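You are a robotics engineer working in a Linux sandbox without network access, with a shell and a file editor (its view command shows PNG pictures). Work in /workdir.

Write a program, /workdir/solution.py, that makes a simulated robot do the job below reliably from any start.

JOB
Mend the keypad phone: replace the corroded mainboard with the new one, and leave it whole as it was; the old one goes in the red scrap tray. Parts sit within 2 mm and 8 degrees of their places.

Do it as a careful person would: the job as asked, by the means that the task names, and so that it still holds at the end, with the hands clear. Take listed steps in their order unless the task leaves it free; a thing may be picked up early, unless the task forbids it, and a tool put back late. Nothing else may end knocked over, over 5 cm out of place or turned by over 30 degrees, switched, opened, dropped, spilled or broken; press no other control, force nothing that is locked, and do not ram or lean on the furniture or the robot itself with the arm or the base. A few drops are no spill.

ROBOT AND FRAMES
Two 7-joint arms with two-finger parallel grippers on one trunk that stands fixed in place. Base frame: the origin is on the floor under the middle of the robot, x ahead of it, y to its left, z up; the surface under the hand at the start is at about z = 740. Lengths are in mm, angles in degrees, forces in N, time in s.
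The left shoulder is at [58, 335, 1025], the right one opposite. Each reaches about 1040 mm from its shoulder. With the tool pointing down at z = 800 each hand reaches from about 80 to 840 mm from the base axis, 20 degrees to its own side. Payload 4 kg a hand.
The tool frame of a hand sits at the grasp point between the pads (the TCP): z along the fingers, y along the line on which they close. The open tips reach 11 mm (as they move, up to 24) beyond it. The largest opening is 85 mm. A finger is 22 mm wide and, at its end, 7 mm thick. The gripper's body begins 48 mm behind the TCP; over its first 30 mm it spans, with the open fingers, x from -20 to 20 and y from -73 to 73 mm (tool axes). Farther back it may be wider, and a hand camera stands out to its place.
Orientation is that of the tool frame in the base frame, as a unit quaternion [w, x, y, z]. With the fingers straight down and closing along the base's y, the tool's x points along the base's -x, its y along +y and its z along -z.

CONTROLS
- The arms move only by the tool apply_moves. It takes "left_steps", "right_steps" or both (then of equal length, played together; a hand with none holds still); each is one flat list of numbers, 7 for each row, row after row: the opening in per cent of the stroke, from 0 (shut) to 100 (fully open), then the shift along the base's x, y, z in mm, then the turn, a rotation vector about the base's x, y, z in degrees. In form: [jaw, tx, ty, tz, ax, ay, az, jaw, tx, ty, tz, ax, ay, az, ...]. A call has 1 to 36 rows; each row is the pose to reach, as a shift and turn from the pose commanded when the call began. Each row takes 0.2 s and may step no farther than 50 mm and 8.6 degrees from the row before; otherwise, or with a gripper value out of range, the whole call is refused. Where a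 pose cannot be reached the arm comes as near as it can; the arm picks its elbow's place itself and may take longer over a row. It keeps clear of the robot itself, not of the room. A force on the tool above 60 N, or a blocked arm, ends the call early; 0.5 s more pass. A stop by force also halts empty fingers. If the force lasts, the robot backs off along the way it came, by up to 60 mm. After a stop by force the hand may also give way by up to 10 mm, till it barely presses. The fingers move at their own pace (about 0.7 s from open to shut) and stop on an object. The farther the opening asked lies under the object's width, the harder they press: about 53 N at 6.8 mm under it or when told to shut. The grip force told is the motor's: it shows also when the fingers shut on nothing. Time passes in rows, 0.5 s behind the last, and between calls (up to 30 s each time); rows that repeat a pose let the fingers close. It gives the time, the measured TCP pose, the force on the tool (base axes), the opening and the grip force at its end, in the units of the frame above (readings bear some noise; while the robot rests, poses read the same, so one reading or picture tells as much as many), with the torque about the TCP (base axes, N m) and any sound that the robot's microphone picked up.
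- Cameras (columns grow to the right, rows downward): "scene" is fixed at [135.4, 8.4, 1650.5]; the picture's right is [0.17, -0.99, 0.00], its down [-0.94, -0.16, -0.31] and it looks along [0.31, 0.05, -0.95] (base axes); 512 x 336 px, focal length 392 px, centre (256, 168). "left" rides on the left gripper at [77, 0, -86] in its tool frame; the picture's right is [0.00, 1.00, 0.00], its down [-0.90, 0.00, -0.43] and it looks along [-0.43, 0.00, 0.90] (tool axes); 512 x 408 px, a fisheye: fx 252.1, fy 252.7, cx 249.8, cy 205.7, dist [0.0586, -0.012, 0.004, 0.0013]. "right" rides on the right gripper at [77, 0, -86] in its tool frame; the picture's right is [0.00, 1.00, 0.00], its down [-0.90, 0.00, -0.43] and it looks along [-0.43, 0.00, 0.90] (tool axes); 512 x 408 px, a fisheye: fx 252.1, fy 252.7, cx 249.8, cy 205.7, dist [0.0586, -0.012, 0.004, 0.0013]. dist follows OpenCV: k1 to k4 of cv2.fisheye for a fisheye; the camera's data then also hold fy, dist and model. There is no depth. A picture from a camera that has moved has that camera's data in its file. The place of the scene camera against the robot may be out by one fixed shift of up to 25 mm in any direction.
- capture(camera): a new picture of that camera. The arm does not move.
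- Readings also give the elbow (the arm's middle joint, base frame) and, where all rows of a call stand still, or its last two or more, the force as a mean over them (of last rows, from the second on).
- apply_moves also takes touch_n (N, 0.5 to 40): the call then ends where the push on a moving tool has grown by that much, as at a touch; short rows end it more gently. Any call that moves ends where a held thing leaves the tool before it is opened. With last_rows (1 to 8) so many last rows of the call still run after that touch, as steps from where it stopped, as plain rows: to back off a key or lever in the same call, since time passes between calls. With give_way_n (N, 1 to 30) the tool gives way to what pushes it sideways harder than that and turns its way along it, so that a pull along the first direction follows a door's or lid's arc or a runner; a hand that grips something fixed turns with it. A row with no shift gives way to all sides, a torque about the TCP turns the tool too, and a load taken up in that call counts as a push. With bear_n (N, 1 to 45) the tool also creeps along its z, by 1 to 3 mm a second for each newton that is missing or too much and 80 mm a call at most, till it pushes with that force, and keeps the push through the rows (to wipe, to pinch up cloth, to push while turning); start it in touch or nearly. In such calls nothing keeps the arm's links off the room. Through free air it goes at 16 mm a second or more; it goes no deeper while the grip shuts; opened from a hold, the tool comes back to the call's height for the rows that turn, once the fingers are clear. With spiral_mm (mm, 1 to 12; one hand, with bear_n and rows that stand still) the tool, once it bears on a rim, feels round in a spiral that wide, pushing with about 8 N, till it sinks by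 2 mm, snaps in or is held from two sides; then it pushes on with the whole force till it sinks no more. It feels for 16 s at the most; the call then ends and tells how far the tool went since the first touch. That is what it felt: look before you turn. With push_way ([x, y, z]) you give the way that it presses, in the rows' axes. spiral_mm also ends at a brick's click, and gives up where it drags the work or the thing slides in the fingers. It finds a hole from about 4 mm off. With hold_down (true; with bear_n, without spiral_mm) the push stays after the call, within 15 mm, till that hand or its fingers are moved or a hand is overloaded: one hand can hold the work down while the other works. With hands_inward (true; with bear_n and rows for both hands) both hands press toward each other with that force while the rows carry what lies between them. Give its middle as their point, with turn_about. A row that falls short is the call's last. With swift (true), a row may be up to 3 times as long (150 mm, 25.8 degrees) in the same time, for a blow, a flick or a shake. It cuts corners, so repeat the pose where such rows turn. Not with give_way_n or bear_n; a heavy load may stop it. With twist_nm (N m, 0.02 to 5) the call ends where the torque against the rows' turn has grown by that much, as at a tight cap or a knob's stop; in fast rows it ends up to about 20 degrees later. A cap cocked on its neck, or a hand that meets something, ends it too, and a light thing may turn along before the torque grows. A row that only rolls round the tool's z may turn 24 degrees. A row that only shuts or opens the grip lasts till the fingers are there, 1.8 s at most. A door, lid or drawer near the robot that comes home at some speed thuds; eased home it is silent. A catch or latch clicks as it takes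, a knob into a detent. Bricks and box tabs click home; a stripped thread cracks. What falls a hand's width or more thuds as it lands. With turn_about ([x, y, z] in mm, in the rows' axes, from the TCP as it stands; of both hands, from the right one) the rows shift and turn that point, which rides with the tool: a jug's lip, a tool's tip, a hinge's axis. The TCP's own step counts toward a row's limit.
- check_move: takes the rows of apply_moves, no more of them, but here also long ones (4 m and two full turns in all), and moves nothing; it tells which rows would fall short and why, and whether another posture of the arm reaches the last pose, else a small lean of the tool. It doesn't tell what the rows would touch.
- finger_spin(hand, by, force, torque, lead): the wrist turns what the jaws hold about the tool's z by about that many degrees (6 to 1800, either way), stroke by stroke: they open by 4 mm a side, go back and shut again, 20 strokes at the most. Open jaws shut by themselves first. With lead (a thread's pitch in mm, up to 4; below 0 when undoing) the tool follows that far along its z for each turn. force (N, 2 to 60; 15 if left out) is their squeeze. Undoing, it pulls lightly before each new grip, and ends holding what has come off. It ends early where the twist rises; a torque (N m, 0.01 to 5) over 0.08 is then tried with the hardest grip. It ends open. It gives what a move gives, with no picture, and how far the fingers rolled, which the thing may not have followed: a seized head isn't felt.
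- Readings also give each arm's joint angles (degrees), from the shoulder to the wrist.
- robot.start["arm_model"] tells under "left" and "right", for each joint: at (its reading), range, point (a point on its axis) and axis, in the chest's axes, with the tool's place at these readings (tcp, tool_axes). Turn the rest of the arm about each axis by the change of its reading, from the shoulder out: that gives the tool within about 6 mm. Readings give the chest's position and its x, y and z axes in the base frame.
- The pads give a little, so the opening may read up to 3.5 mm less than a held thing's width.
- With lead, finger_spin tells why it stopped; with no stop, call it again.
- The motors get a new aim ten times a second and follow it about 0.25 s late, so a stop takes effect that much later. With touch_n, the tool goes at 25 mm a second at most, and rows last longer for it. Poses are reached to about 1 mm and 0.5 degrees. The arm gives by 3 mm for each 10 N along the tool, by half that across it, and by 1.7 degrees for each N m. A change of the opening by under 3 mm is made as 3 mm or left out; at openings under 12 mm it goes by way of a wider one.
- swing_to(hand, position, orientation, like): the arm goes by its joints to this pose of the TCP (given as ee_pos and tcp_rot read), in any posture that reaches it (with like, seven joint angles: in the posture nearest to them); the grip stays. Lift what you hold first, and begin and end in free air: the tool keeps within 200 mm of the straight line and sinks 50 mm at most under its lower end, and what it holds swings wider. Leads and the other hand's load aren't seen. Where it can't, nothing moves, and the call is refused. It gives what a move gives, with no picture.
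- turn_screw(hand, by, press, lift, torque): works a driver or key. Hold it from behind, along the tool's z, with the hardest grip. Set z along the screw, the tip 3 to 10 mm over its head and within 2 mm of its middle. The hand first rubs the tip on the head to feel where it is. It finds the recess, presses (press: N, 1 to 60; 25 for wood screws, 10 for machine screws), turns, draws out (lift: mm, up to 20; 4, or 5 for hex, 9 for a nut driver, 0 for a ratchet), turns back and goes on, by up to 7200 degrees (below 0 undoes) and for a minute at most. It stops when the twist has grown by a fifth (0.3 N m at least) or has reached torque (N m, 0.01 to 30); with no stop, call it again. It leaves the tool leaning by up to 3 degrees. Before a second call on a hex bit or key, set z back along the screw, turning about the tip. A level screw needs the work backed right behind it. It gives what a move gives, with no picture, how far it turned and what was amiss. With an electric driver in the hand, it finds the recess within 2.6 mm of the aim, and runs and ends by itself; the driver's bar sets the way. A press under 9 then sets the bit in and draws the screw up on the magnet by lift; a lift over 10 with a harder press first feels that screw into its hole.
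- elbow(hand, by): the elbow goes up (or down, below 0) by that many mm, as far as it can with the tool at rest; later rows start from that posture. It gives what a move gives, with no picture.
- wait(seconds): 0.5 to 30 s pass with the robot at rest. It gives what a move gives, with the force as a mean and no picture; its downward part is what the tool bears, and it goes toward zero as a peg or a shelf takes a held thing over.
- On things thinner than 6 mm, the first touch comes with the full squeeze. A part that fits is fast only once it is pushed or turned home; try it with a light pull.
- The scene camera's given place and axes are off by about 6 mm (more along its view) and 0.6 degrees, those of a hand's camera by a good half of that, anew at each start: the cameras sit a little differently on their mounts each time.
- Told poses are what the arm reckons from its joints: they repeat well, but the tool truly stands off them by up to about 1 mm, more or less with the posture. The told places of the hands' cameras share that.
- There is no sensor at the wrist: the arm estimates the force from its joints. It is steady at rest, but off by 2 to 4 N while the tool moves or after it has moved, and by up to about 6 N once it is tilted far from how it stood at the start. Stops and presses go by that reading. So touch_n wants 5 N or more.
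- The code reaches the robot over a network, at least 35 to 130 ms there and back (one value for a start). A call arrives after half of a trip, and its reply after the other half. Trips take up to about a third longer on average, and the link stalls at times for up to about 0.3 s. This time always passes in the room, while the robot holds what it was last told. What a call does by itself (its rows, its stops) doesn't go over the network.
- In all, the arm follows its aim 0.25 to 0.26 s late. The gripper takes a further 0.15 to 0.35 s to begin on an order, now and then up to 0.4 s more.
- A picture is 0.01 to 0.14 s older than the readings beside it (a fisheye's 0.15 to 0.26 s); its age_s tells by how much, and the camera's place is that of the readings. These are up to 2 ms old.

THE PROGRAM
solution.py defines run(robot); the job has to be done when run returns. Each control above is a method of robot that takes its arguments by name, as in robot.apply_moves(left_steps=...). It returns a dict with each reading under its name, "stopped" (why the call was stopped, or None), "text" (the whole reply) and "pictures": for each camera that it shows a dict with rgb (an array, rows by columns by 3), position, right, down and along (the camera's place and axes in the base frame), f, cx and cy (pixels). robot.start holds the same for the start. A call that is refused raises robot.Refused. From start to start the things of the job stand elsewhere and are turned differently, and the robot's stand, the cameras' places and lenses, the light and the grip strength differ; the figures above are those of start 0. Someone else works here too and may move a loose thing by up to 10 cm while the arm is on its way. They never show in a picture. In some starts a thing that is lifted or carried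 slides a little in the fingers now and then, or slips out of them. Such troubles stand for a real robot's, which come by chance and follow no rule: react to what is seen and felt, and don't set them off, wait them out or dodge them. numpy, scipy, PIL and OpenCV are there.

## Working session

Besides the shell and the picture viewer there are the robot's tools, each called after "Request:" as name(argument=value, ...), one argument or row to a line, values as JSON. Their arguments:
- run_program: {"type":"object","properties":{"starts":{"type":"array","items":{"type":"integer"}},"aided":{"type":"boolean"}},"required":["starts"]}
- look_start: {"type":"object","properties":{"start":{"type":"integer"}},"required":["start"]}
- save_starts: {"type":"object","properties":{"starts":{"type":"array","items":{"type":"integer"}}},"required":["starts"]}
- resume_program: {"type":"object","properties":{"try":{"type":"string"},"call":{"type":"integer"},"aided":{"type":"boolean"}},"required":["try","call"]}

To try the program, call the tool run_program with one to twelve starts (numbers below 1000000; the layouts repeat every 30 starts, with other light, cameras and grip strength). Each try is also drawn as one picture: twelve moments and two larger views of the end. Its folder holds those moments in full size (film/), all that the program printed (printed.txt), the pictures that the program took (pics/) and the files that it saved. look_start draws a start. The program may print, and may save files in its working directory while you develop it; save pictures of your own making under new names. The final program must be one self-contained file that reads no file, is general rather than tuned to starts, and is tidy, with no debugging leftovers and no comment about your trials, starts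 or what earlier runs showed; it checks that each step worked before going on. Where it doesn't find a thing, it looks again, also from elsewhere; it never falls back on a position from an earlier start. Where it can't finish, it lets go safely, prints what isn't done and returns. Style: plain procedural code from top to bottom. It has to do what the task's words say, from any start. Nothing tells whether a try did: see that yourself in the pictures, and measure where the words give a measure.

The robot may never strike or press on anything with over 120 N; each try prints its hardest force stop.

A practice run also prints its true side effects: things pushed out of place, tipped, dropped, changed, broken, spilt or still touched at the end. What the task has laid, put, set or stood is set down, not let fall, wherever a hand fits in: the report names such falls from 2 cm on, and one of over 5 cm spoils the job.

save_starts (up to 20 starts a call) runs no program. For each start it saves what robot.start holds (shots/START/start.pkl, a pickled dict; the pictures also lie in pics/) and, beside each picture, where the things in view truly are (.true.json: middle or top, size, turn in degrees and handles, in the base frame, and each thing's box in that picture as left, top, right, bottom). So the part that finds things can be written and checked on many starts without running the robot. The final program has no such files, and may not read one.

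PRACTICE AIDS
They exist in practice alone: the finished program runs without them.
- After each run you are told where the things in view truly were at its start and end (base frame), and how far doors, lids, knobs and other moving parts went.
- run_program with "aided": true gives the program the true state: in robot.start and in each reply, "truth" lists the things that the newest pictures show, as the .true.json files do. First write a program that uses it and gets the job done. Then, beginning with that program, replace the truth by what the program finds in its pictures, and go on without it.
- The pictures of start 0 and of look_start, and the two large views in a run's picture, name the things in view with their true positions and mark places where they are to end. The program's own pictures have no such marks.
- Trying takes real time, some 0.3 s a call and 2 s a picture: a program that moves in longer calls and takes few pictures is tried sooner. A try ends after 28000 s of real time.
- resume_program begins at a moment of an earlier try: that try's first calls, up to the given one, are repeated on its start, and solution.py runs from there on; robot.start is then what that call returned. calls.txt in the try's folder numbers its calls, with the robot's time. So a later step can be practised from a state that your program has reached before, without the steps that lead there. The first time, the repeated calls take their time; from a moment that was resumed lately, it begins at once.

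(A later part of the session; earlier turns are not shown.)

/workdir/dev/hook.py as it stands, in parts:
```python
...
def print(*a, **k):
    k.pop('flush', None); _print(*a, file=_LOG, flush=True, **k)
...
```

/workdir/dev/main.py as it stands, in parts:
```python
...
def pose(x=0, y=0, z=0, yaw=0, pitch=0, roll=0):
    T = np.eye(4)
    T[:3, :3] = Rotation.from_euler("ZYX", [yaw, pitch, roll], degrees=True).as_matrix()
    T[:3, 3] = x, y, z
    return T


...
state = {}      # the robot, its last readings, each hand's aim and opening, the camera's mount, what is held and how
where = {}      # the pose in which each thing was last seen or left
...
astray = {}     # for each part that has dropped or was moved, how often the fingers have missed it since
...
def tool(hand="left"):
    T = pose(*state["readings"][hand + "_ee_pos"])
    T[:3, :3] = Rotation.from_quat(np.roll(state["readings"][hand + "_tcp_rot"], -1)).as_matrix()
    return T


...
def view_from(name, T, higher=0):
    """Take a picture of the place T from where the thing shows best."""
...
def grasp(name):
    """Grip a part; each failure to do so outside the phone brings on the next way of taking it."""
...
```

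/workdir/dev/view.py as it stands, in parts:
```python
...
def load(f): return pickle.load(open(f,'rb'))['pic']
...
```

```bash
cd /workdir; sed -n 600,900p dev/main.py; cat dev/hook.py
```

```text
        if score > .45 and sum(norm((T - other)[:2, 3]) < 15 for other in best) < 2:
            best.append(T)
    return best[:4]


def locate(name):
    """Measure a thing where it is expected; if it is not there, search the surroundings from several places."""
    if in_phone(name):
        locate("vice")
    if name not in astray and look(name, where[name]):
        return
    print(f"Searching for the {name}.")
    for x, y in ((0, 0), (0, 80), (0, -80), (-70, 0), (60, 0), (0, 160), (0, -160)):
        place = pose(x, y) @ pose(*numbers(where[name])[:4])
        place[0, 3] = min(place[0, 3], where["vice"][0, 3] + 130)
        view = view_from(name, place, 0 if state["held"] else 70)
        for T in sightings(name, view, place):
            if examine(name, T, camera(view)[:3, 3]) if "seat" in THINGS[name] else look(name, T):
                return
    raise GiveUp(f"the {name} was not found")


# ----------------------------------------------------------------------------------------------- handling parts

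def hover(name):
    """Bring the open fingers over a part in the phone, and make sure that the vice has not been moved meanwhile."""
    x, width, _ = THINGS[name]["grip"]
    goal = where[name] @ pose(x) @ FINGERS_DOWN
    travel(pose(z=clear_height(width + PLAY) - goal[2, 3]) @ goal, width + PLAY)
    seen, quality = fit([take_view()], "vice", where["vice"])
    if quality < .2 or not lies_at("vice", seen, 3, 3):
        raise Mishap("the vice has moved")


def roll_about(pivot, up):
    """Lift the left hand a little, and its right finger a little more. Tells whether the call was stopped."""
    stopped = play("left", [np.r_[0, 0, up, -.4 * pivot[:3, 0]]] * 3, turn_about=(pivot - tool())[:3, 3].tolist())
    state["left aim"] = tool() if stopped else pose(z=up) @ pivot @ pose(roll=-.4) @ inv(pivot) @ state["left aim"]
    return stopped


def lever_frame():
    """Open the frame's clips, the left finger on the shell and the right one lifting the frame's edge.
    A straight pull could draw the whole phone out of the vice."""
    pivot = where["mid frame"] @ pose(0, 27, -5)
    goal = pivot @ pose(roll=-8) @ pose(0, -27.8, tip_reach(55)) @ FINGERS_DOWN
    travel(pose(z=2) @ goal, 63)
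    feel_down(6)
    settle(pose(z=tool()[2, 3] - goal[2, 3] + 1.8) @ goal)
    set_fingers(47)
    start = tool()[2, 3]
    for _ in range(14):
        if heard("pop"):
            # Squeezed hard, the loose frame would jam on the shell and take it along.
            state["left jaw"] = 50.4
        if roll_about(pivot, 0) or tool()[2, 3] > start + 1.8:
            break
    set_fingers(65)
    move(pose(z=6) @ state["left aim"])


def pull_off(name):
    """Pull a gripped part out of its clips, with less force than holds the phone in the vice."""
    start = tool()
    for _ in range(THINGS[name]["pulls"]):
        if roll_about(where[name] @ pose(0, 27), 1) or tool()[2, 3] > start[2, 3] + 2.1:
            break
    if tool()[2, 3] < start[2, 3] + 2.1:
        move(start, step=5)
        release()
        raise Mishap("its clips did not open")
    state["snapped"].remove(name)
    move(pose(z=10) @ start, step=5)


def grips(name):
    """The ways to take a part, as (turn, shift, width). The first is the one from which it can be fitted;
    the others serve when it has strayed to where something is in a finger's way."""
    x, width, _ = THINGS[name]["grip"]
    length = THINGS[name]["size"][0]
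    yaw, _, roll = numbers(where[name])[3:]
    ways = [(0, x, width)]
    if length + PLAY < STROKE:
        # The camera goes to the uphill side of a leaning part.
        ways += [(np.copysign(90, roll if abs(roll) > 10 else -yaw), 0, length)]
    if "board" not in name:
        ways += [(turn, side * max(8, (length + width - span) * .35), span)
                 for turn, _, span in ways[::-1] for side in (1, -1)]
    return ways


def grasp(name):
    """Grip a part; each failure to do so outside the phone brings on the next way of taking it."""
    part, beside = THINGS[name], THINGS[name]["grip"][2]
    ways = grips(name)
    misses = astray.get(name, -1)
    turn, x, width = ways[0 if in_phone(name) else max(misses, 0) % len(ways)]
    T = where[name] @ pose(yaw=turn)
    if not in_phone(name):
        astray[name] = misses + 1
    if not travel(T @ pose(x, 0, beside + 5 + tip_reach(width + PLAY)) @ FINGERS_DOWN, width + PLAY):
        raise Mishap("something is in the fingers' way")
    height = beside + part["tips"]
    if feel_down(10):
        # A touch beside the part gives a truer height than the arm's own reckoning.
        touched = apply(inv(T), tool()[:3, 3])[2] - tip_reach(opening())
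        if -3.5 < touched - beside < 1.5:
            T = T @ pose(z=touched - beside)
        else:
            height = max(height, touched + .2)
    settle(T @ pose(x, 0, height + tip_reach(width)) @ FINGERS_DOWN)
    set_fingers(width - (8 if width > 40 else 4))
    state["width"] = width
    if not gripping():
        set_fingers(width + PLAY)
        raise Mishap("the fingers did not get hold of it")
    astray.pop(name, None)
    state["askew"] = misses >= 0 or on_vice(name)
    # The fingers centre the part and square it up, but along its length it stays as it was seen.
    x, _, z = apply(inv(T), tool()[:3, 3])
    state["held"], state["grip"] = name, pose(yaw=turn) @ pose(x, 0, z) @ FINGERS_DOWN


def pick(name):
    """Lift a part; for one that is clipped in, the right hand holds the vice down."""
    if in_phone(name):
        hover(name)
    if name in state["snapped"]:
        hold_vice(THINGS[name]["hold_at"])
        try:
            if name == "mid frame":
                lever_frame()
            grasp(name)
            pull_off(name)
        finally:
            let_vice_go()
    else:
        grasp(name)
    rise()


def release():
    name, state["held"] = state["held"], None
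    where[name] = tool() @ inv(state["grip"])
    set_fingers(state["width"] + PLAY)
    rise()


def lay_down(place):
    """Set the held part down by touch at a place on the mat, on a pad or in the tray."""
    name, goal = state["held"], place @ state["grip"]
    if travel(pose(z=max(PAD - level(place), 0) + 4) @ goal):
        feel_down(level(tool() @ inv(state["grip"])) - MAT + 4)
    release()
    if abs(level(where[name]) - level(place)) < 2:
        where[name][2, 3] = place[2, 3]


def insert(name):
    """Lower the held part into its seat and let go. If it does not sink in, it is taken back to its spot."""
    if state["askew"]:
        lay_down(spots[name])
        raise Mishap("it lay askew and is taken anew")
    locate("vice")
    if THINGS[name]["seat"][0] == "new board":
        look("new board", where["new board"])
    goal = pose(z=1.1 if "hold_at" in THINGS[name] else 0) @ seat_pose(name) @ state["grip"]
    high = 9
    if travel(pose(z=high) @ goal):
        for radius in (1.4, 2.2, 2.2):
            settle(pose(z=min(high + 1, 9)) @ goal)
            feel_down(high + 4)
            nudge(-1.2)
            wiggle(radius)
            high = tool()[2, 3] - goal[2, 3]
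            if high < 1:
                break
    if abs(high) > 2:
        lay_down(spots[name])
        raise Mishap("it did not go into its seat")
    release()
    where[name] = seat_pose(name)


def feel_top(name):
    """How far a part in its seat stands proud, felt with the shut fingertips; they stay on it."""
    x, z = THINGS[name]["top"]
    goal = seat_pose(name) @ pose(x, 0, z + tip_reach(0)) @ FINGERS_DOWN
    touched = travel(pose(z=5) @ goal, 0) and feel_down(10)
    return tool()[2, 3] - goal[2, 3] if touched else np.inf


def press_home(name):
    """Press on a part until its clips take. Tells whether they are heard or felt to have done so."""
    idle = state["readings"]["left_wrist_force"][2] - 4
    for _ in range(11):
        if heard("snap") or state["readings"]["left_wrist_force"][2] - idle > 47:
            break
        nudge(-2)
    return heard("snap") or feel_top(name) < .5


def sits_home(name):
    """Feel whether a part lies flat in its seat; one with clips is pressed in."""
    proud = feel_top(name)
    home = -1.2 < proud < .6
    if "hold_at" in THINGS[name]:
        home = proud < 3 and press_home(name)
        if home:
            state["snapped"].add(name)
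    rise()
    return home


# ----------------------------------------------------------------------------------------------------- the job

def is_parked(name):
    return norm((where[name] - spots[name])[:2, 3]) < 10


def park(name):
    lay_down(spots[name])


def is_scrapped(name):
    if on_vice(name):
        return False
    locate("tray")
    corners = apply(inv(where["tray"]) @ where[name], [(x, y, 0) for x in (-56, 56) for y in (-23, 23)])
    return (np.abs(corners[:, :2]) < (74, 44)).all()


def scrap(name):
    locate("tray")
    lay_down(where["tray"] @ pose(z=TRAY_FLOOR - MAT))


def is_fitted(name):
    return lies_at(name, seat_pose(name), 2.2, 6) and sits_home(name)


def handle(name, put, is_done):
    """Look at a part, and pick it up and put it, until it is seen to be where it belongs."""
    for tries_left in range(14, -1, -1):
        try:
            locate(name)
            if is_done(name):
                return
            if tries_left:
                pick(name)
                put(name)
        except Mishap as mishap:
            print(f"The {name}: {mishap}.")
    raise GiveUp(f"the {name} could not be brought to its place")


def prepare():
    """Find the bench's things, and work out where the phone's parts sit and where they will wait."""
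    survey()
    rough = where["vice"][:3, 3].copy()
    calibrate()
    for name in ("new board", "tray"):
        where[name][:3, 3] += where["vice"][:3, 3] - rough
    for name in ["old board", *TAKE_APART[::-1]]:
        parent, x, z = THINGS[name]["seat"]
        where[name] = where[parent.replace("new", "old")] @ pose(x, 0, z)
    spots.update({name: where["vice"] @ pose(*THINGS[name]["spot"], MAT) for name in TAKE_APART})
    spots.update({name: where[name] for name in ("old board", "new board")})
    state["snapped"] = {name for name in TAKE_APART if "hold_at" in THINGS[name]}


def run(robot):
    state.update(robot=robot, readings=robot.start, held=None, station=None, mount=np.eye(4))
    for hand in ("left", "right"):
        state[hand + " aim"], state[hand + " jaw"] = tool(hand), robot.start[hand + "_opening"]
    steps = [(f"take out the {name}", name, park, is_parked) for name in TAKE_APART]
    steps += [("put the old board in the scrap tray", "old board", scrap, is_scrapped)]
    steps += [(f"fit the {name}", name, insert, is_fitted) for name in BUILD_UP]
    try:
        prepare()
        while steps:
            handle(*steps[0][1:])
            steps.pop(0)
        print("The phone has its new board and is whole again; the old board lies in the scrap tray.")
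    except (GiveUp, robot.Refused) as reason:
        print(f"Stopped: {reason}. Not done: {', '.join(step[0] for step in steps)}.")
        if state["held"]:
            with suppress(Mishap):
                park(state["held"])
    move(pose(z=150) @ state["left aim"])


# ---- debugging hook
import pickle, time as _time
np.set_printoptions(precision=1, suppress=True, linewidth=200)
DBG = dict(n=0, truth=[], save=True)
TN = {"battery cover": "battery cover", "camera cover": "camera cover", "mid frame": "mid frame", "shield lid": "shield",
      "small camera": "small cam", "old board": "corroded", "new board": "new main", "tray": "scrap tray", "vice": "phone vice", "ringer": "ringer"}
_LOG = open('log.txt', 'a'); _print = print
def print(*a, **k):
    k.pop('flush', None); _print(*a, file=_LOG, flush=True, **k)
def _t(): return '%6.0f' % state["readings"]["time_s"]
def _truth(name):
    for t in DBG["truth"]:
        if "centre" not in t: continue
        if (name == "battery" and "batt" in t["name"] and "cover" not in t["name"]) or TN.get(name, "?") in t["name"]:
            return t
def _err(name, T):
    t = _truth(name)
    if not t: return 'no truth'
    return 'err %5.1f %5.1f z %4.1f yaw %4.1f tilt %s' % (T[0, 3] - t["centre"][0], T[1, 3] - t["centre"][1], T[2, 3] - t["foot_top_z"][0] - 12 * (name == "vice"), (numbers(T)[3] - t["yaw"] - 90 + 180) % 360 - 180, t["tilt"])
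class _Robot:
    def __init__(s, r): s.r = r; s.start = r.start; s.Refused = r.Refused
    def __getattr__(s, k):
        f = getattr(s.r, k)
        def g(**kw):
            out = f(**kw)
            if k == "capture":
                DBG["truth"] = out.get("truth") or []; DBG["pic"] = out["pictures"][kw["camera"]]
            else:
                for l in out["text"].splitlines():
                    if l.startswith("heard"): print('{%s}' % l[6:60].strip(), end='')
                if out["stopped"] and "changed by as much as was asked" not in out["stopped"]: print(_t(), '   STOPPED', out["stopped"][:150])
                if "turn_about" in kw:
                    print('<%.0fN %.1f z%.1f>' % (out["left_wrist_force"][2], out["left_wrist_torque"][0], out["left_ee_pos"][2] - where["vice"][2, 3]), end='')
            return out
        return g
_take_view = take_view
def take_view():
    v = _take_view(); DBG["n"] += 1
    if DBG["save"]:
        pickle.dump(dict(pic=DBG["pic"], truth=DBG["truth"], r={k: x for k, x in state["readings"].items() if k not in ("pictures", "truth")},
                         mount=state["mount"], where=dict(where), held=state["held"], grip=state.get("grip")), open('v%03d.pkl' % DBG["n"], 'wb'))
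    return v
_search, _fit = search, fit
def search(*a):
    o = _search(*a); DBG["score"] = o[0][0]; return o
def fit(*a):
    o = _fit(*a); DBG["q"] = o[1]; DBG["free"] = len(a) > 4; DBG["T"] = o[0]; return o
_look = look
def look(name, around):
    ok = _look(name, around)
    print(_t(), 'v%03d look %-13s %s s %.2f q %.2f' % (DBG["n"], name, 'ok' if ok else 'NO', DBG["score"], DBG["q"]), 'd', numbers(inv(around) @ DBG["T"])[[0, 1, 3] if not DBG["free"] else slice(6)], 'lvl %.1f' % level(around), _err(name, DBG["T"]), flush=True)
    return ok
_calibrate = calibrate
def calibrate():
    _calibrate(); print(_t(), 'calibrated q %.2f' % DBG["q"], numbers(state["mount"]), numbers(where["vice"]), _err("vice", where["vice"]), flush=True)
_pick = pick
def pick(name):
    l = level(where[name]); _pick(name); print(_t(), '     picked', name, 'touch %.1f' % (DBG["touch"] - l), 'grip', state["grip"][:3, 3], 'tips %.1f' % (state["grip"][2, 3] - tip_reach(opening())), 'op', opening(), 'g', state["readings"]["left_grip_force"], 'q %.2f' % DBG["q"], flush=True)
_wiggle = wiggle
def wiggle(r):
    name = state["held"]; g = seat_pose(name) @ state["grip"]; a = (tool() - g)[:3, 3]; _wiggle(r)
    print(_t(), '     wiggle', name, a, '->', (tool() - g)[:3, 3], 'F', state["readings"]["left_wrist_force"], flush=True)
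_release = release
def release():
    name = state["held"]; print(_t(), '     release', name, 'lvl %.1f' % level(tool() @ inv(state["grip"]))); _release()
_nudge = nudge
def nudge(up):
    _nudge(up)
    if up != -1.2: print('[%.1f %.0fN%s]' % (level(tool()) - tip_reach(opening()), state["readings"]["left_wrist_force"][2], ' pop' * heard("pop") + ' snap' * heard("snap")), end=' ')
_feel_down = feel_down
def feel_down(d):
    o = _feel_down(d); DBG["touch"] = (tip_height() - where["vice"][2, 3]) if o else np.nan; return o
_sits_home = sits_home
def sits_home(name):
    o = _sits_home(name); print(_t(), '     home', name, o, 'proud %.2f' % DBG["proud"]); return o
_lever_frame = lever_frame
def lever_frame():
    _lever_frame(); print(' levered')
_examine = examine
def examine(name, rough, eye):
    ok = _examine(name, rough, eye); T = where[name] if ok else DBG["T"]
    pickle.dump((name, rough, eye), open('e%03d.pkl' % DBG["n"], 'wb'))
    print(_t(), 'v%03d examine' % DBG["n"], name, ok, 's %.2f qflat %.2f lvl %.1f' % (DBG["score"], DBG["q"], level(T)), numbers(T)[3:], _err(name, T)); return ok
_set_fingers = set_fingers
def set_fingers(w):
    _set_fingers(w)
    if 46.9 < w < 56 and not state["held"] and abs(tool()[2, 1]) > .1: print('(op %.1f g %.0f)' % (opening(), state["readings"]["left_grip_force"]), end='')
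_feel_top = feel_top
def feel_top(name):
    DBG["proud"] = _feel_top(name); return DBG["proud"]
_run = run
def run(robot):
    _run(_Robot(robot)); print(_t(), 'end'); _print(open('log.txt').read()[-100:])
```

```bash
cd /workdir; ls runs | tail -15; ls runs/043_start103 runs/043_start103/pics | head -60; cat /tmp/b.py; ls shots | head -40
```

```text
041_start28
042_start21
042_start23
042_start24
042_start29
043_start1020
043_start103
043_start217
043_start334
043_start448
043_start559
043_start661
043_start775
043_start886
043_start992
runs/043_start103:
calls.txt
film
film.png
pics
printed.txt
solution.py

runs/043_start103/pics:
000_left.json
000_left.png
000_right.json
000_right.png
000_scene.json
000_scene.png
001_scene.json
001_scene.png
005_left.json
005_left.png
007_left.json
007_left.png
010_left.json
010_left.png
012_left.json
012_left.png
014_left.json
014_left.png
022_left.json
022_left.png
024_left.json
024_left.png
027_left.json
027_left.png
056_left.json
056_left.png
059_left.json
059_left.png
061_left.json
061_left.png
063_left.json
063_left.png
091_left.json
091_left.png
094_left.json
094_left.png
096_left.json
096_left.png
098_left.json
098_left.png
118_left.json
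118_left.png
120_left.json
120_left.png
122_left.json
122_left.png
124_left.json
124_left.png
143_left.json
143_left.png
145_left.json
import sys,json; sys.path.insert(0,'dev')
from off import *
def pv(f):
    j=json.load(open(f[:-4]+'.json')); j['rgb']=cv2.imread(f)[...,::-1]; return make_view(j)
def cal(run,V):
    F=sorted(glob.glob(run+'/pics/*left.png')); vs=[pv(f) for f in F[1:6]]; state['mount']=np.eye(4); marks=[]
    for v in vs:
        T=search(v,'phone',V,45,10)[0][1]; T,q=fit([v],'phone',T,(5,5,10,3),(4,2,1))
        if q>.5: marks+=find_edges(v,'phone',T,1.5)
    T[2,3]=758; T=solve(marks,T,(10,10,0,3,0,0,5,5,8,1,1,1),5)
    T,q=fit(vs,'vice',T,(5,5,0,2,0,0,3,3,3,.5,.5,.5)); where['vice']=T; return F,q
if __name__=='__main__':
    F,q=cal('runs/043_start661',pose(380,165,758)); print(q,numbers(state['mount']))
    i=[k for k,f in enumerate(F) if '501_' in f][0]
    place=where['vice']@pose(-32,198,MAT)
    for k in (1,4):
        v=pv(F[i+k]); B=sightings('ringer',v,place); it=iter([pv(F[i+k+1]),pv(F[i+k+2])]); main.view_from=lambda *a:next(it)
        print(examine('ringer',B[0],camera(v)[:3,3]),numbers(B[0]),numbers(where['ringer']),level(where['ringer'])); place=where['ringer']
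0
1
10
11
12
13
14
15
16
17
18
19
2
20
21
22
23
24
25
26
27
28
29
3
4
5
6
7
8
9
```

```bash
cd /workdir; sed -n 440,520p runs/043_start661/calls.txt | cut -c1-220
```

```text
440 659.6 s apply_moves
441 662.2 s apply_moves
442 663.4 s apply_moves
443 664.6 s apply_moves
444 665.7 s apply_moves
445 666.9 s apply_moves
446 668.0 s apply_moves
447 669.2 s apply_moves
448 670.3 s apply_moves
449 671.9 s apply_moves
450 673.8 s apply_moves
451 673.9 s capture
452 675.3 s apply_moves
453 675.4 s capture
454 678.7 s apply_moves
455 678.8 s capture
456 681.9 s apply_moves
457 682.0 s capture
458 688.0 s apply_moves
459 689.5 s apply_moves
460 690.5 s apply_moves
461 692.3 s apply_moves
462 692.4 s capture
463 695.3 s apply_moves
464 695.4 s capture
465 696.3 s apply_moves
466 696.4 s capture
467 704.4 s apply_moves
468 705.9 s apply_moves
469 706.9 s apply_moves
470 710.2 s apply_moves
471 710.3 s capture
472 714.4 s apply_moves
473 714.4 s capture
474 715.2 s apply_moves
475 715.2 s capture
476 723.1 s apply_moves
477 724.9 s apply_moves
478 726.0 s apply_moves
479 729.2 s apply_moves
480 729.2 s capture
481 732.9 s apply_moves
482 733.0 s capture
483 733.9 s apply_moves
484 734.0 s capture
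485 743.0 s apply_moves
486 744.7 s apply_moves
487 745.9 s apply_moves
488 749.0 s apply_moves
489 749.1 s capture
490 752.6 s apply_moves
491 752.7 s capture
492 753.6 s apply_moves
493 753.7 s capture
494 759.3 s apply_moves
495 761.9 s apply_moves
496 763.4 s apply_moves
497 764.8 s apply_moves
498 764.8 s capture
499 768.4 s apply_moves
500 768.5 s capture
501 769.3 s apply_moves
502 769.3 s capture
503 775.9 s apply_moves
504 776.8 s apply_moves
505 777.5 s apply_moves
506 779.4 s apply_moves
507 779.5 s capture
508 782.7 s apply_moves
509 782.7 s capture
510 783.5 s apply_moves
511 783.5 s capture
512 790.4 s apply_moves
513 792.1 s apply_moves
514 793.3 s apply_moves
515 794.7 s apply_moves
516 794.7 s capture
517 798.0 s apply_moves
518 798.0 s capture
519 798.8 s apply_moves
520 798.9 s capture
```

```bash
cd /workdir; cat dev/res.py; cat dev/off.py; cat runs/043_start661/printed.txt | head -30; sed -n 520,600p runs/043_start661/calls.txt | awk '{printf "%s:%s:%s ", $1,$2,substr($4,1,3)}'
```

```text
"""usage: res.py run vNNN exp.py -> builds solution.py = main + hook + restored state + exp; prints the call number"""
import sys,pickle,numpy as np
out={}
for spec in sys.argv[2:]:
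    run,v=spec.split(':')
    d=pickle.load(open(f'runs/{run}/{v}.pkl','rb'))
    t=d['r']['time_s']
    calls=[l.split() for l in open(f'runs/{run}/calls.txt')]
    n=[int(c[0]) for c in calls if c[3]=='capture' and float(c[1])>=t-.06][0]
    print(run,v,'time',t,'call',n)
    out[tuple(d['r']['left_ee_pos'])]=dict(where={k:x.tolist() for k,x in d['where'].items()},mount=d['mount'].tolist())
src=open('dev/main.py').read()+open('dev/hook.py').read()+f'''
SAVED={out!r}
def restore(robot,station="ready"):
    robot=_Robot(robot)
    rd=robot.start
    if "left_ee_pos" not in rd: rd=robot.wait(seconds=.5)
    s=SAVED[min(SAVED,key=lambda k:norm(np.array(k)-rd["left_ee_pos"]))]
    state.update(robot=robot, readings=rd, held=None, station=station, mount=np.array(s["mount"]), snapped=set())
    where.update({{k:np.array(x) for k,x in s["where"].items()}})
    for hand in ("left", "right"):
        state[hand + " aim"], state[hand + " jaw"] = tool(hand), rd[hand + "_opening"]
    spots.update({{name: where["vice"] @ pose(*THINGS[name]["spot"], MAT) for name in TAKE_APART}})
    return robot
'''+open(sys.argv[1]).read()
open('solution.py','w').write(src)
import sys,pickle,glob; sys.path.insert(0,'dev')
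import main; from main import *
from view import save,tile
np.set_printoptions(precision=2,suppress=True,linewidth=200)
state['mount']=np.eye(4)
class Fake:
    def capture(s,camera): return {'pictures':{'left':s.pic}}
state['robot']=Fake()
def ld(f):
    d=pickle.load(open(f,'rb')); state['robot'].pic=d['pic']; state['readings']=d['r']; state['held']=d.get('held'); state['grip']=d.get('grip'); state['mount']=d.get('mount',state['mount']); v=take_view(); v['d']=d; v['tool']=tool(); return v
def truth(v,n): return [t for t in v['d']['truth'] if n in t['name']][0]
def rect(v,T,cx,cy,z,w,h,s,name=None):
    a=cx+h/2-(np.arange(int(h*s))+.5)/s; b=cy+w/2-(np.arange(int(w*s))+.5)/s
    P=apply(T,np.stack(np.broadcast_arrays(a[:,None],b[None,:],z),-1))
    im=np.clip(np.dstack([shade(v,P,e) for e in np.eye(3)]),0,255).astype(np.uint8)
    if name:
        for r in np.vstack(THINGS[name]['edges']): cv2.circle(im,(int((cy+w/2-r[1])*s-.5),int((cx+h/2-r[0])*s-.5)),1,(255,0,0),-1)
    return im
def calib(vs):
    state['mount']=np.eye(4)
    c=truth(vs[0],'vice')['centre']; V=pose(c[0],c[1],758)
    marks=[]; qs=[]
    for v in vs:
        sc,T=search(v,'phone',V@pose(20,-15),45,10)[0]
        T,q=fit([v],'phone',T,(5,5,10,3),(4,2,1)); qs.append(q)
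        marks+=find_edges(v,'phone',T,1.5)
    T[2,3]=758; T=solve(marks,T,(10,10,0,3,0,0,5,5,8,1,1,1),5)
    T,q=fit(vs,'phone',T,(5,5,0,2,0,0,3,3,3,.5,.5,.5)); m1=numbers(state['mount']); T1=T
    T,q2=fit(vs,'vice',T,(5,5,0,2,0,0,3,3,3,.5,.5,.5))
    return T,V,qs,q,q2,m1,T1
The battery: it slipped out of the fingers.
Searching for the battery.
The small camera: the fingers did not get hold of it.
The new board: it slipped out of the fingers.
Searching for the new board.
The new board: it lay askew and is taken anew.
Searching for the ringer.
The ringer: something is in the fingers' way.
Searching for the ringer.
The ringer: something is in the fingers' way.
Searching for the ringer.
The ringer: something is in the fingers' way.
Searching for the ringer.
The ringer: something is in the fingers' way.
Searching for the ringer.
The ringer: something is in the fingers' way.
Searching for the ringer.
The ringer: something is in the fingers' way.
Searching for the ringer.
The ringer: something is in the fingers' way.
Searching for the ringer.
The ringer: something is in the fingers' way.
Searching for the ringer.
The ringer: something is in the fingers' way.
Searching for the ringer.
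The ringer: something is in the fingers' way.
Searching for the ringer.
The ringer: it lay askew and is taken anew.
The phone has its new board and is whole again; the old board lies in the scrap tray.
520:798.9:cap 521:807.6:app 522:809.4:app 523:810.5:app 524:813.9:app 525:814.0:cap 526:817.8:app 527:817.9:cap 528:818.6:app 529:818.7:cap 530:825.9:app 531:827.5:app 532:828.5:app 533:831.8:app 534:831.9:cap 535:835.3:app 536:835.4:cap 537:836.1:app 538:836.2:cap 539:842.7:app 540:844.5:app 541:845.6:app 542:849.0:app 543:849.1:cap 544:853.0:app 545:853.0:cap 546:853.8:app 547:853.9:cap 548:860.1:app 549:863.6:app 550:865.8:app 551:866.8:app 552:867.7:app 553:868.8:app 554:869.9:app 555:871.8:app 556:873.6:app 557:875.3:app 558:877.9:app 559:881.7:app 560:883.4:app 561:885.4:app 562:886.5:app 563:886.6:cap 564:888.3:app 565:891.7:app 566:894.1:app 567:895.1:app 568:896.1:app 569:897.9:app 570:899.6:app 571:902.2:app 572:902.2:cap 573:903.9:app 574:905.3:app 575:906.2:app 576:909.4:app 577:910.3:app 578:915.9:app 579:917.6:app 580:918.8:app 581:920.6:app 582:920.7:cap 583:922.2:app 584:922.2:cap 585:924.0:app 586:925.5:app 587:928.1:app 588:929.3:app 589:931.2:app 590:931.3:cap 591:932.5:app 592:935.9:app 593:938.2:app 594:939.2:app 595:940.1:app 596:941.1:app 597:942.0:app 598:943.8:app 599:945.7:app 600:948.5:app 
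```

```bash
cd /workdir; ls runs/043_start661/pics | grep png | tr '\n' ' ' | cut -c1-3000; cat runs/043_start661/pics/501_left.json
```

```text
000_left.png 000_right.png 000_scene.png 001_scene.png 005_left.png 007_left.png 010_left.png 012_left.png 014_left.png 022_left.png 024_left.png 027_left.png 058_left.png 061_left.png 063_left.png 065_left.png 092_left.png 094_left.png 096_left.png 099_left.png 113_left.png 116_left.png 118_left.png 137_left.png 139_left.png 142_left.png 144_left.png 162_left.png 165_left.png 167_left.png 169_left.png 221_left.png 223_left.png 225_left.png 227_left.png 245_left.png 247_left.png 249_left.png 251_left.png 262_left.png 264_left.png 266_left.png 284_left.png 286_left.png 288_left.png 290_left.png 303_left.png 310_left.png 312_left.png 314_left.png 328_left.png 331_left.png 333_left.png 335_left.png 352_left.png 363_left.png 374_left.png 376_left.png 383_left.png 394_left.png 396_left.png 420_left.png 422_left.png 428_left.png 440_left.png 442_left.png 452_left.png 454_left.png 461_left.png 472_left.png 486_left.png 488_left.png 501_left.png 503_left.png 505_left.png 507_left.png 513_left.png 515_left.png 517_left.png 522_left.png 524_left.png 526_left.png 532_left.png 534_left.png 536_left.png 541_left.png 543_left.png 545_left.png 551_left.png 553_left.png 555_left.png 560_left.png 562_left.png 564_left.png 569_left.png 571_left.png 573_left.png 579_left.png 581_left.png 583_left.png 588_left.png 590_left.png 592_left.png 597_left.png 600_left.png 602_left.png 618_left.png 628_left.png 638_left.png 640_left.png 646_left.png 658_left.png 671_left.png 673_left.png 679_left.png 689_left.png 700_left.png 702_left.png 713_left.png 721_left.png 746_left.png 748_left.png 
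{"position": [411.7, 365.7, 892.1], "right": [0.0011, -1.0, 0.0037], "down": [-0.9012, 0.0005, 0.4333], "along": [-0.4333, -0.0038, -0.9013], "f": 252.1, "cx": 249.8, "cy": 205.7, "fy": 252.7, "dist": [0.0586, -0.012, 0.004, 0.0013], "model": "fisheye", "age_s": 0.223}
```

```bash
cd /workdir; OMP_NUM_THREADS=1 python /tmp/b.py; cat > dev/x8.py <<'EOF'

def run(robot):
    rd = robot.wait(seconds=.5)
    class R:
        Refused = robot.Refused
        def __getattr__(s, k):
            f = getattr(robot, k)
            def g(**kw):
                t0 = state["readings"]["time_s"]; out = f(**kw)
                if k == "apply_moves":
                    _print('%.1fs' % (out["time_s"] - t0), len(kw["left_steps"]) // 7, 'rows', out["left_ee_pos"], 'F', out["left_wrist_force"], 'J', out["left_joint angles"], (out["stopped"] or '')[:90], [l[:150] for l in out["text"].splitlines() if 'short' in l or 'slow' in l or 'long' in l])
                return out
            return g
    state.update(robot=R(), readings=rd, held=None, station="ready", mount=pose(*MOUNT), snapped=set())
    for hand in ("left", "right"):
        state[hand + " aim"], state[hand + " jaw"] = tool(hand), rd[hand + "_opening"]
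    where["vice"] = pose(*VICE); where["ringer"] = pose(*RINGER); astray["ringer"] = 0
    _print(rd["text"][:900])
    for k in range(2):
        try:
            grasp("ringer"); _print('held'); break
        except Mishap as m:
            _print(m)
        view_from("ringer", where["ringer"])
EOF
```

```text
1.0 [-0.08 -0.46 -4.23  0.07  0.36  0.04]
True [281.31 342.81 753.7    0.1    0.     0.  ] [274.67 341.83 745.12   1.77   0.     0.  ] -12.882391978310011
True [278.13 341.08 753.7    1.77   0.     0.  ] [273.64 342.   743.74   1.63   0.     0.  ] -14.264717222269837
```

```bash
cd /workdir; (cat dev/main.py; echo '_print=print; MOUNT=(-0.08,-0.46,-4.23,0.07,0.36,0.04); VICE=(380,165,758,0); RINGER=(274.67,341.83,745.12,1.77)'; cat dev/x8.py) > solution.py; python -c "import solution"
```

```text
(no output)
```

Request:
resume_program(
  try="043_start661",
  call=457,
)

```text
start 661: the program ran to its end; ended at 698 s after 11 calls; force stops 0; side effects: none; picture: runs/044_start661/film.png
truly, at the start (base frame, mm): new mainboard middle [435.0, 50.0, 756.0], turned -90.0 degrees; front shell middle [380.0, 165.0, 763.0], turned -90.0 degrees; mid frame middle [380.0, 165.0, 769.0], turned -90.0 degrees; battery cover middle [355.0, 165.0, 777.0], turned -90.0 degrees; camera cover middle [417.0, 165.0, 777.0], turned -90.0 degrees; red scrap tray top [335.0, -70.0, 750.0], turned -90.0 degrees; keypad phone leaflet middle [700.0, 119.0, 873.0], turned -95.0 degrees; scrap tray middle [335.0, -70.0, 755.0], turned -90.0 degrees; phone vice middle [380.0, 165.0, 754.0], turned -90.0 degrees; grey work board middle [380.0, 165.0, 747.0], turned -90.0 degrees
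truly, at the end (base frame, mm): slim battery middle [406.0, 371.0, 749.0], turned -90.0 degrees; ringer middle [275.0, 341.0, 749.0], turned -88.0 degrees; front shell middle [382.0, 170.0, 763.0], turned -89.0 degrees; mid frame middle [382.0, 170.0, 769.0], turned -89.0 degrees; battery cover middle [486.0, 381.0, 750.0], turned -90.0 degrees; camera cover middle [355.0, 451.0, 750.0], turned -90.0 degrees; corroded mainboard middle [334.0, -68.0, 752.0], turned -89.0 degrees; red scrap tray top [336.0, -59.0, 750.0], turned -90.0 degrees; phone vice middle [382.0, 170.0, 754.0], turned -89.0 degrees; grey work board middle [381.0, 167.0, 747.0], turned -90.0 degrees; scrap tray middle [336.0, -59.0, 755.0], turned -90.0 degrees
time_s: 683.0
left_ee_pos: [270.8, 367.7, 809.4]
left_tcp_rot: [0.0, 1.0, -0.002, -0.004]
left_wrist_force: [0.8, -1.4, 0.3]
left_mean force: [0.77, -1.4, 0.27]
left_wrist_torque: [0.37, 0.01, 0.07]
left_opening: 85.1
left_grip_force: 0.0
left_joint angles: [-61.7, 54.9, -85.9, 144.8, 70.3, 59.9, -76.1]
left_elbow: [211.9, 635.0, 1272.0]
right_ee_pos: [401.4, -259.4, 997.6]
right_tcp_rot: [-0.002, 0.001, 1.0, -0.001]
right_wrist_force: [-0.2, -0.1, -1.1]
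right_mean force: [-0.14, -0.09, -1.19]
right_wrist_torque: [-0.28, -0.14, 0.13]
right_opening: 0.0
right_grip_force: 45.7
right_joint angles: [8.1, 9.1, -4.0, 106.0, 0.7, 65.2, 167.6]
right_elbow: [126.0, -325.9, 1439.9]
chest position: [0.1, 0.1, 1024.9]
chest axes: [[1.0, 0.0, 0.0], [0.0, 1.0, 0.0], [0.0, 0.0, 1.0]]
2.0s 3 rows [272.8, 341.3, 818.3] F [-0.1, -1.0, -0.8] J [-56.2, 51.6, -86.7, 145.0, 68.3, 57.6, -83.1]  []
1.7s 14 rows [274.6, 341.5, 815.0] F [-1.3, -0.4, 0.7] J [-55.6, 52.5, -86.1, 145.0, 69.5, 58.0, -84.0]  ['left hand out of reach, approached as far as the arm can: row 2 (row 2: joint 4 at its end (1 is at the shoulder); short by 5.0 mm and 0.0 degrees)']
something is in the fingers' way
0.7s 1 rows [274.2, 341.2, 819.6] F [-1.1, -1.7, -0.6] J [-56.3, 51.8, -87.1, 144.7, 68.1, 58.2, -83.0]  []
1.5s 3 rows [270.7, 342.2, 813.7] F [0.0, -2.2, -0.5] J [-55.8, 52.9, -85.8, 144.8, 68.7, 58.2, -82.4]  ['left hand out of reach, approached as far as the arm can: row 1 (row 1: joint 4 at its end (1 is at the shoulder); short by 11.0 mm and 1.0 degrees)']
3.4s 14 rows [274.6, 341.4, 818.9] F [-0.8, -1.5, 0.1] J [-54.1, 67.4, -99.7, 144.3, 68.9, 77.0, -1.4]  []
1.8s 14 rows [277.1, 341.6, 801.8] F [0.4, -2.0, 0.9] J [-54.2, 58.2, -86.0, 144.9, 72.9, 62.0, 3.1]  ['left hand out of reach, approached as far as the arm can: row 6 (row 6: joint 4 at its end (1 is at the shoulder); short by 5.0 mm and 0.0 degrees)']
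something is in the fingers' way
1.2s 3 rows [276.5, 341.6, 819.2] F [-1.1, -1.1, -1.2] J [-56.5, 55.9, -89.8, 143.7, 68.0, 62.7, 6.6]  []
2.2s 14 rows [270.5, 341.7, 812.4] F [0.1, -0.6, 0.3] J [-55.6, 53.9, -86.2, 144.9, 69.2, 59.0, -45.2]  ['left hand out of reach, approached as far as the arm can: row 8 (row 8: joint 4 at its end (1 is at the shoulder); short by 4.0 mm and 7.0 degrees)']
```

```bash
cd /workdir; cp dev/main.py solution.py; python - <<'EOF'
import pickle, numpy as np
s=pickle.load(open('shots/0/start.pkl','rb'))
m=s['arm_model']['left']
print(m if not isinstance(m,dict) else {k:v for k,v in m.items()})
EOF
```

```text
{'at': [-21.79, 23.67, -50.09, 80.41, 18.02, 84.2, 152.3], 'range': [[-175.0, 175.0], [-126.0, 126.0], [-175.0, 175.0], [2.0, 145.0], [-175.0, 175.0], [-117.0, 117.0], [-175.0, 175.0]], 'point': [[60.0, 330.0, -128.4], [58.0, 335.0, 0.0], [134.1, 372.3, 192.7], [209.8, 398.1, 387.3], [390.8, 296.3, 368.2], [484.0, 247.2, 357.4], [483.9, 247.0, 190.0]], 'axis': [[0.0, 0.0, -1.0], [-0.3712, 0.9286, 0.0], [0.3727, 0.149, 0.9159], [0.4142, 0.8565, -0.3079], [0.8809, -0.4624, -0.1014], [0.4648, 0.8854, -0.0001], [-0.0004, 0.0001, -1.0]], 'slides': [False, False, False, False, False, False, False], 'tcp': [483.8, 247.0, 47.9], 'tool_axes': [[-1.0, -0.0001, 0.0004], [-0.0001, 1.0, 0.0001], [-0.0004, 0.0001, -1.0]]}
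```

```bash
cd /workdir; cat dev/reg.py; ls runs | grep -c start; ls runs/*/v*.pkl | wc -l; cat runs/043_start103/printed.txt | head; python - <<'EOF'
import cv2,numpy as np,glob
a=cv2.imread('runs/043_start103/pics/001_scene.png'); b=cv2.imread('runs/043_start448/pics/001_scene.png')
F=sorted(glob.glob('runs/043_start448/pics/*scene.png')); print(F)
c=cv2.imread(F[-1]); d=cv2.imread('runs/043_start103/pics/000_scene.png')
cv2.imwrite('/tmp/sv.png',np.vstack([np.hstack([d,a]),np.hstack([b,c])]))
EOF
```

```text
import sys,re; sys.path.insert(0,'dev')
from off import *
from multiprocessing import Pool
TN = {"battery cover": "battery cover", "camera cover": "camera cover", "mid frame": "mid frame", "shield lid": "shield",
      "small camera": "small cam", "old board": "corroded", "new board": "new main", "tray": "scrap tray", "vice": "phone vice", "ringer": "ringer"}
def tr(v,name):
    for t in v['d']['truth']:
        if 'centre' in t and ((name == "battery" and "batt" in t["name"] and "cover" not in t["name"]) or TN.get(name, "?") in t["name"]): return t
jobs=[]
for r in sorted(glob.glob('runs/03[0-9]_start*')):
    try: L=open(r+'/log.txt',errors='ignore').read()
    except: continue
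    for m in re.finditer(r'(v\d\d\d) look (.{13}) (ok|NO).*lvl ([-\d.]+)',L):
        if len(sys.argv)<2 or m[2].strip() in sys.argv[1:]: jobs.append((r,m[1],m[2].strip(),float(m[4])))
def one(j):
    r,f,name,lvl=j
    v=ld(f'{r}/{f}.pkl'); t=tr(v,name)
    if not t or t['tilt']>2: return
    where.clear(); where.update(v['d']['where'])
    W=where[name]; Tt=pose(t['centre'][0],t['centre'][1],t['foot_top_z'][0]+12*(name=='vice'),t['yaw']+90)
    if norm((W-Tt)[:3,3])>9 or abs((W-Tt)[2,3])>2: return
    rng=np.random.default_rng(hash(f)%1000)
    around=W@pose(*rng.uniform(-2,2,2),0,rng.uniform(-4,4))
    main.view_from=lambda *a:v
    S={}
    def se(*a): o=search(*a); S['s']=o[0][0]; S['s2']=o[1][0]; return o
    def fi(*a): o=fit(*a); S['q']=o[1]; S['T']=o[0]; return o
    main.search,main.fit=se,fi
    ok=look(name,around)
    e=numbers(inv(Tt)@S['T'])
    return (name,'mat' if lvl<0 else 'in',r[5:],f,ok,S['s'],S['q'],e[0],e[1],e[3])
if __name__=='__main__':
    R=[x for x in Pool(8).map(one,jobs) if x]
    for k in sorted({x[:2] for x in R}):
        A=np.array([x[4:] for x in R if x[:2]==k],float)
        print('%-14s %-3s n %3d ok %3d s %.2f/%.2f q %.2f/%.2f ex %.1f..%.1f ey %.1f..%.1f yaw %.1f'%(*k,len(A),A[:,0].sum(),A[:,1].min(),np.median(A[:,1]),A[:,2].min(),np.median(A[:,2]),A[:,3].min(),A[:,3].max(),A[:,4].min(),A[:,4].max(),abs(A[:,5]).max()))
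    for x in R:
        if not x[4] or x[6]<.7 or abs(x[7])>1.6 or abs(x[8])>1.9: print(x[:5],np.array(x[5:]))
109
3951
Searching for the old board.
The old board: something is in the fingers' way.
Searching for the old board.
The old board: something is in the fingers' way.
Searching for the old board.
The old board: something is in the fingers' way.
Searching for the old board.
The old board: something is in the fingers' way.
Searching for the old board.
The old board: something is in the fingers' way.
['runs/043_start448/pics/000_scene.png', 'runs/043_start448/pics/001_scene.png', 'runs/043_start448/pics/003_scene.png', 'runs/043_start448/pics/005_scene.png']
```

View /tmp/sv.png

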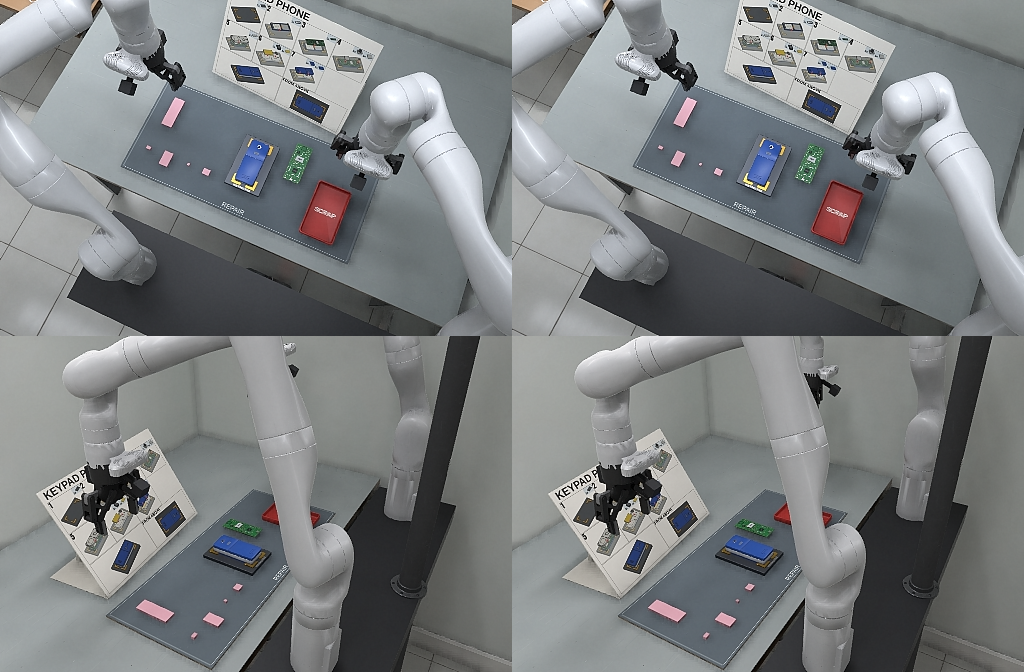

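Request:
save_starts(
  starts=[5001,5102,5203,5304,5405,5506,5607,5708,5809,5910,6011,6112,6213,6314,6415,6516,6617,6718,6819,6920],
)

```text
shots/5001: start.pkl, pics/000_scene.true.json, pics/000_right.true.json, pics/000_left.true.json
shots/5102: start.pkl, pics/000_scene.true.json, pics/000_right.true.json, pics/000_left.true.json
shots/5203: start.pkl, pics/000_scene.true.json, pics/000_right.true.json, pics/000_left.true.json
shots/5304: start.pkl, pics/000_scene.true.json, pics/000_right.true.json, pics/000_left.true.json
shots/5405: start.pkl, pics/000_scene.true.json, pics/000_right.true.json, pics/000_left.true.json
shots/5506: start.pkl, pics/000_scene.true.json, pics/000_right.true.json, pics/000_left.true.json
shots/5607: start.pkl, pics/000_scene.true.json, pics/000_right.true.json, pics/000_left.true.json
shots/5708: start.pkl, pics/000_scene.true.json, pics/000_right.true.json, pics/000_left.true.json
shots/5809: start.pkl, pics/000_scene.true.json, pics/000_right.true.json, pics/000_left.true.json
shots/5910: start.pkl, pics/000_scene.true.json, pics/000_right.true.json, pics/000_left.true.json
shots/6011: start.pkl, pics/000_scene.true.json, pics/000_right.true.json, pics/000_left.true.json
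shots/6112: start.pkl, pics/000_scene.true.json, pics/000_right.true.json, pics/000_left.true.json
shots/6213: start.pkl, pics/000_scene.true.json, pics/000_right.true.json, pics/000_left.true.json
shots/6314: start.pkl, pics/000_scene.true.json, pics/000_right.true.json, pics/000_left.true.json
shots/6415: start.pkl, pics/000_scene.true.json, pics/000_right.true.json, pics/000_left.true.json
shots/6516: start.pkl, pics/000_scene.true.json, pics/000_right.true.json, pics/000_left.true.json
shots/6617: start.pkl, pics/000_scene.true.json, pics/000_right.true.json, pics/000_left.true.json
shots/6718: start.pkl, pics/000_scene.true.json, pics/000_right.true.json, pics/000_left.true.json
shots/6819: start.pkl, pics/000_scene.true.json, pics/000_right.true.json, pics/000_left.true.json
shots/6920: start.pkl, pics/000_scene.true.json, pics/000_right.true.json, pics/000_left.true.json
```

Request:
save_starts(
  starts=[7001,7102,7203,7304,7405,7506,7607,7708,7809,7910,8011,8112,8213,8314,8415,8516,8617,8718,8819,8920],
)

```text
shots/7001: start.pkl, pics/000_scene.true.json, pics/000_right.true.json, pics/000_left.true.json
shots/7102: start.pkl, pics/000_scene.true.json, pics/000_right.true.json, pics/000_left.true.json
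shots/7203: start.pkl, pics/000_scene.true.json, pics/000_right.true.json, pics/000_left.true.json
shots/7304: start.pkl, pics/000_scene.true.json, pics/000_right.true.json, pics/000_left.true.json
shots/7405: start.pkl, pics/000_scene.true.json, pics/000_right.true.json, pics/000_left.true.json
shots/7506: start.pkl, pics/000_scene.true.json, pics/000_right.true.json, pics/000_left.true.json
shots/7607: start.pkl, pics/000_scene.true.json, pics/000_right.true.json, pics/000_left.true.json
shots/7708: start.pkl, pics/000_scene.true.json, pics/000_right.true.json, pics/000_left.true.json
shots/7809: start.pkl, pics/000_scene.true.json, pics/000_right.true.json, pics/000_left.true.json
shots/7910: start.pkl, pics/000_scene.true.json, pics/000_right.true.json, pics/000_left.true.json
shots/8011: start.pkl, pics/000_scene.true.json, pics/000_right.true.json, pics/000_left.true.json
shots/8112: start.pkl, pics/000_scene.true.json, pics/000_right.true.json, pics/000_left.true.json
shots/8213: start.pkl, pics/000_scene.true.json, pics/000_right.true.json, pics/000_left.true.json
shots/8314: start.pkl, pics/000_scene.true.json, pics/000_right.true.json, pics/000_left.true.json
shots/8415: start.pkl, pics/000_scene.true.json, pics/000_right.true.json, pics/000_left.true.json
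shots/8516: start.pkl, pics/000_scene.true.json, pics/000_right.true.json, pics/000_left.true.json
shots/8617: start.pkl, pics/000_scene.true.json, pics/000_right.true.json, pics/000_left.true.json
shots/8718: start.pkl, pics/000_scene.true.json, pics/000_right.true.json, pics/000_left.true.json
shots/8819: start.pkl, pics/000_scene.true.json, pics/000_right.true.json, pics/000_left.true.json
shots/8920: start.pkl, pics/000_scene.true.json, pics/000_right.true.json, pics/000_left.true.json
```

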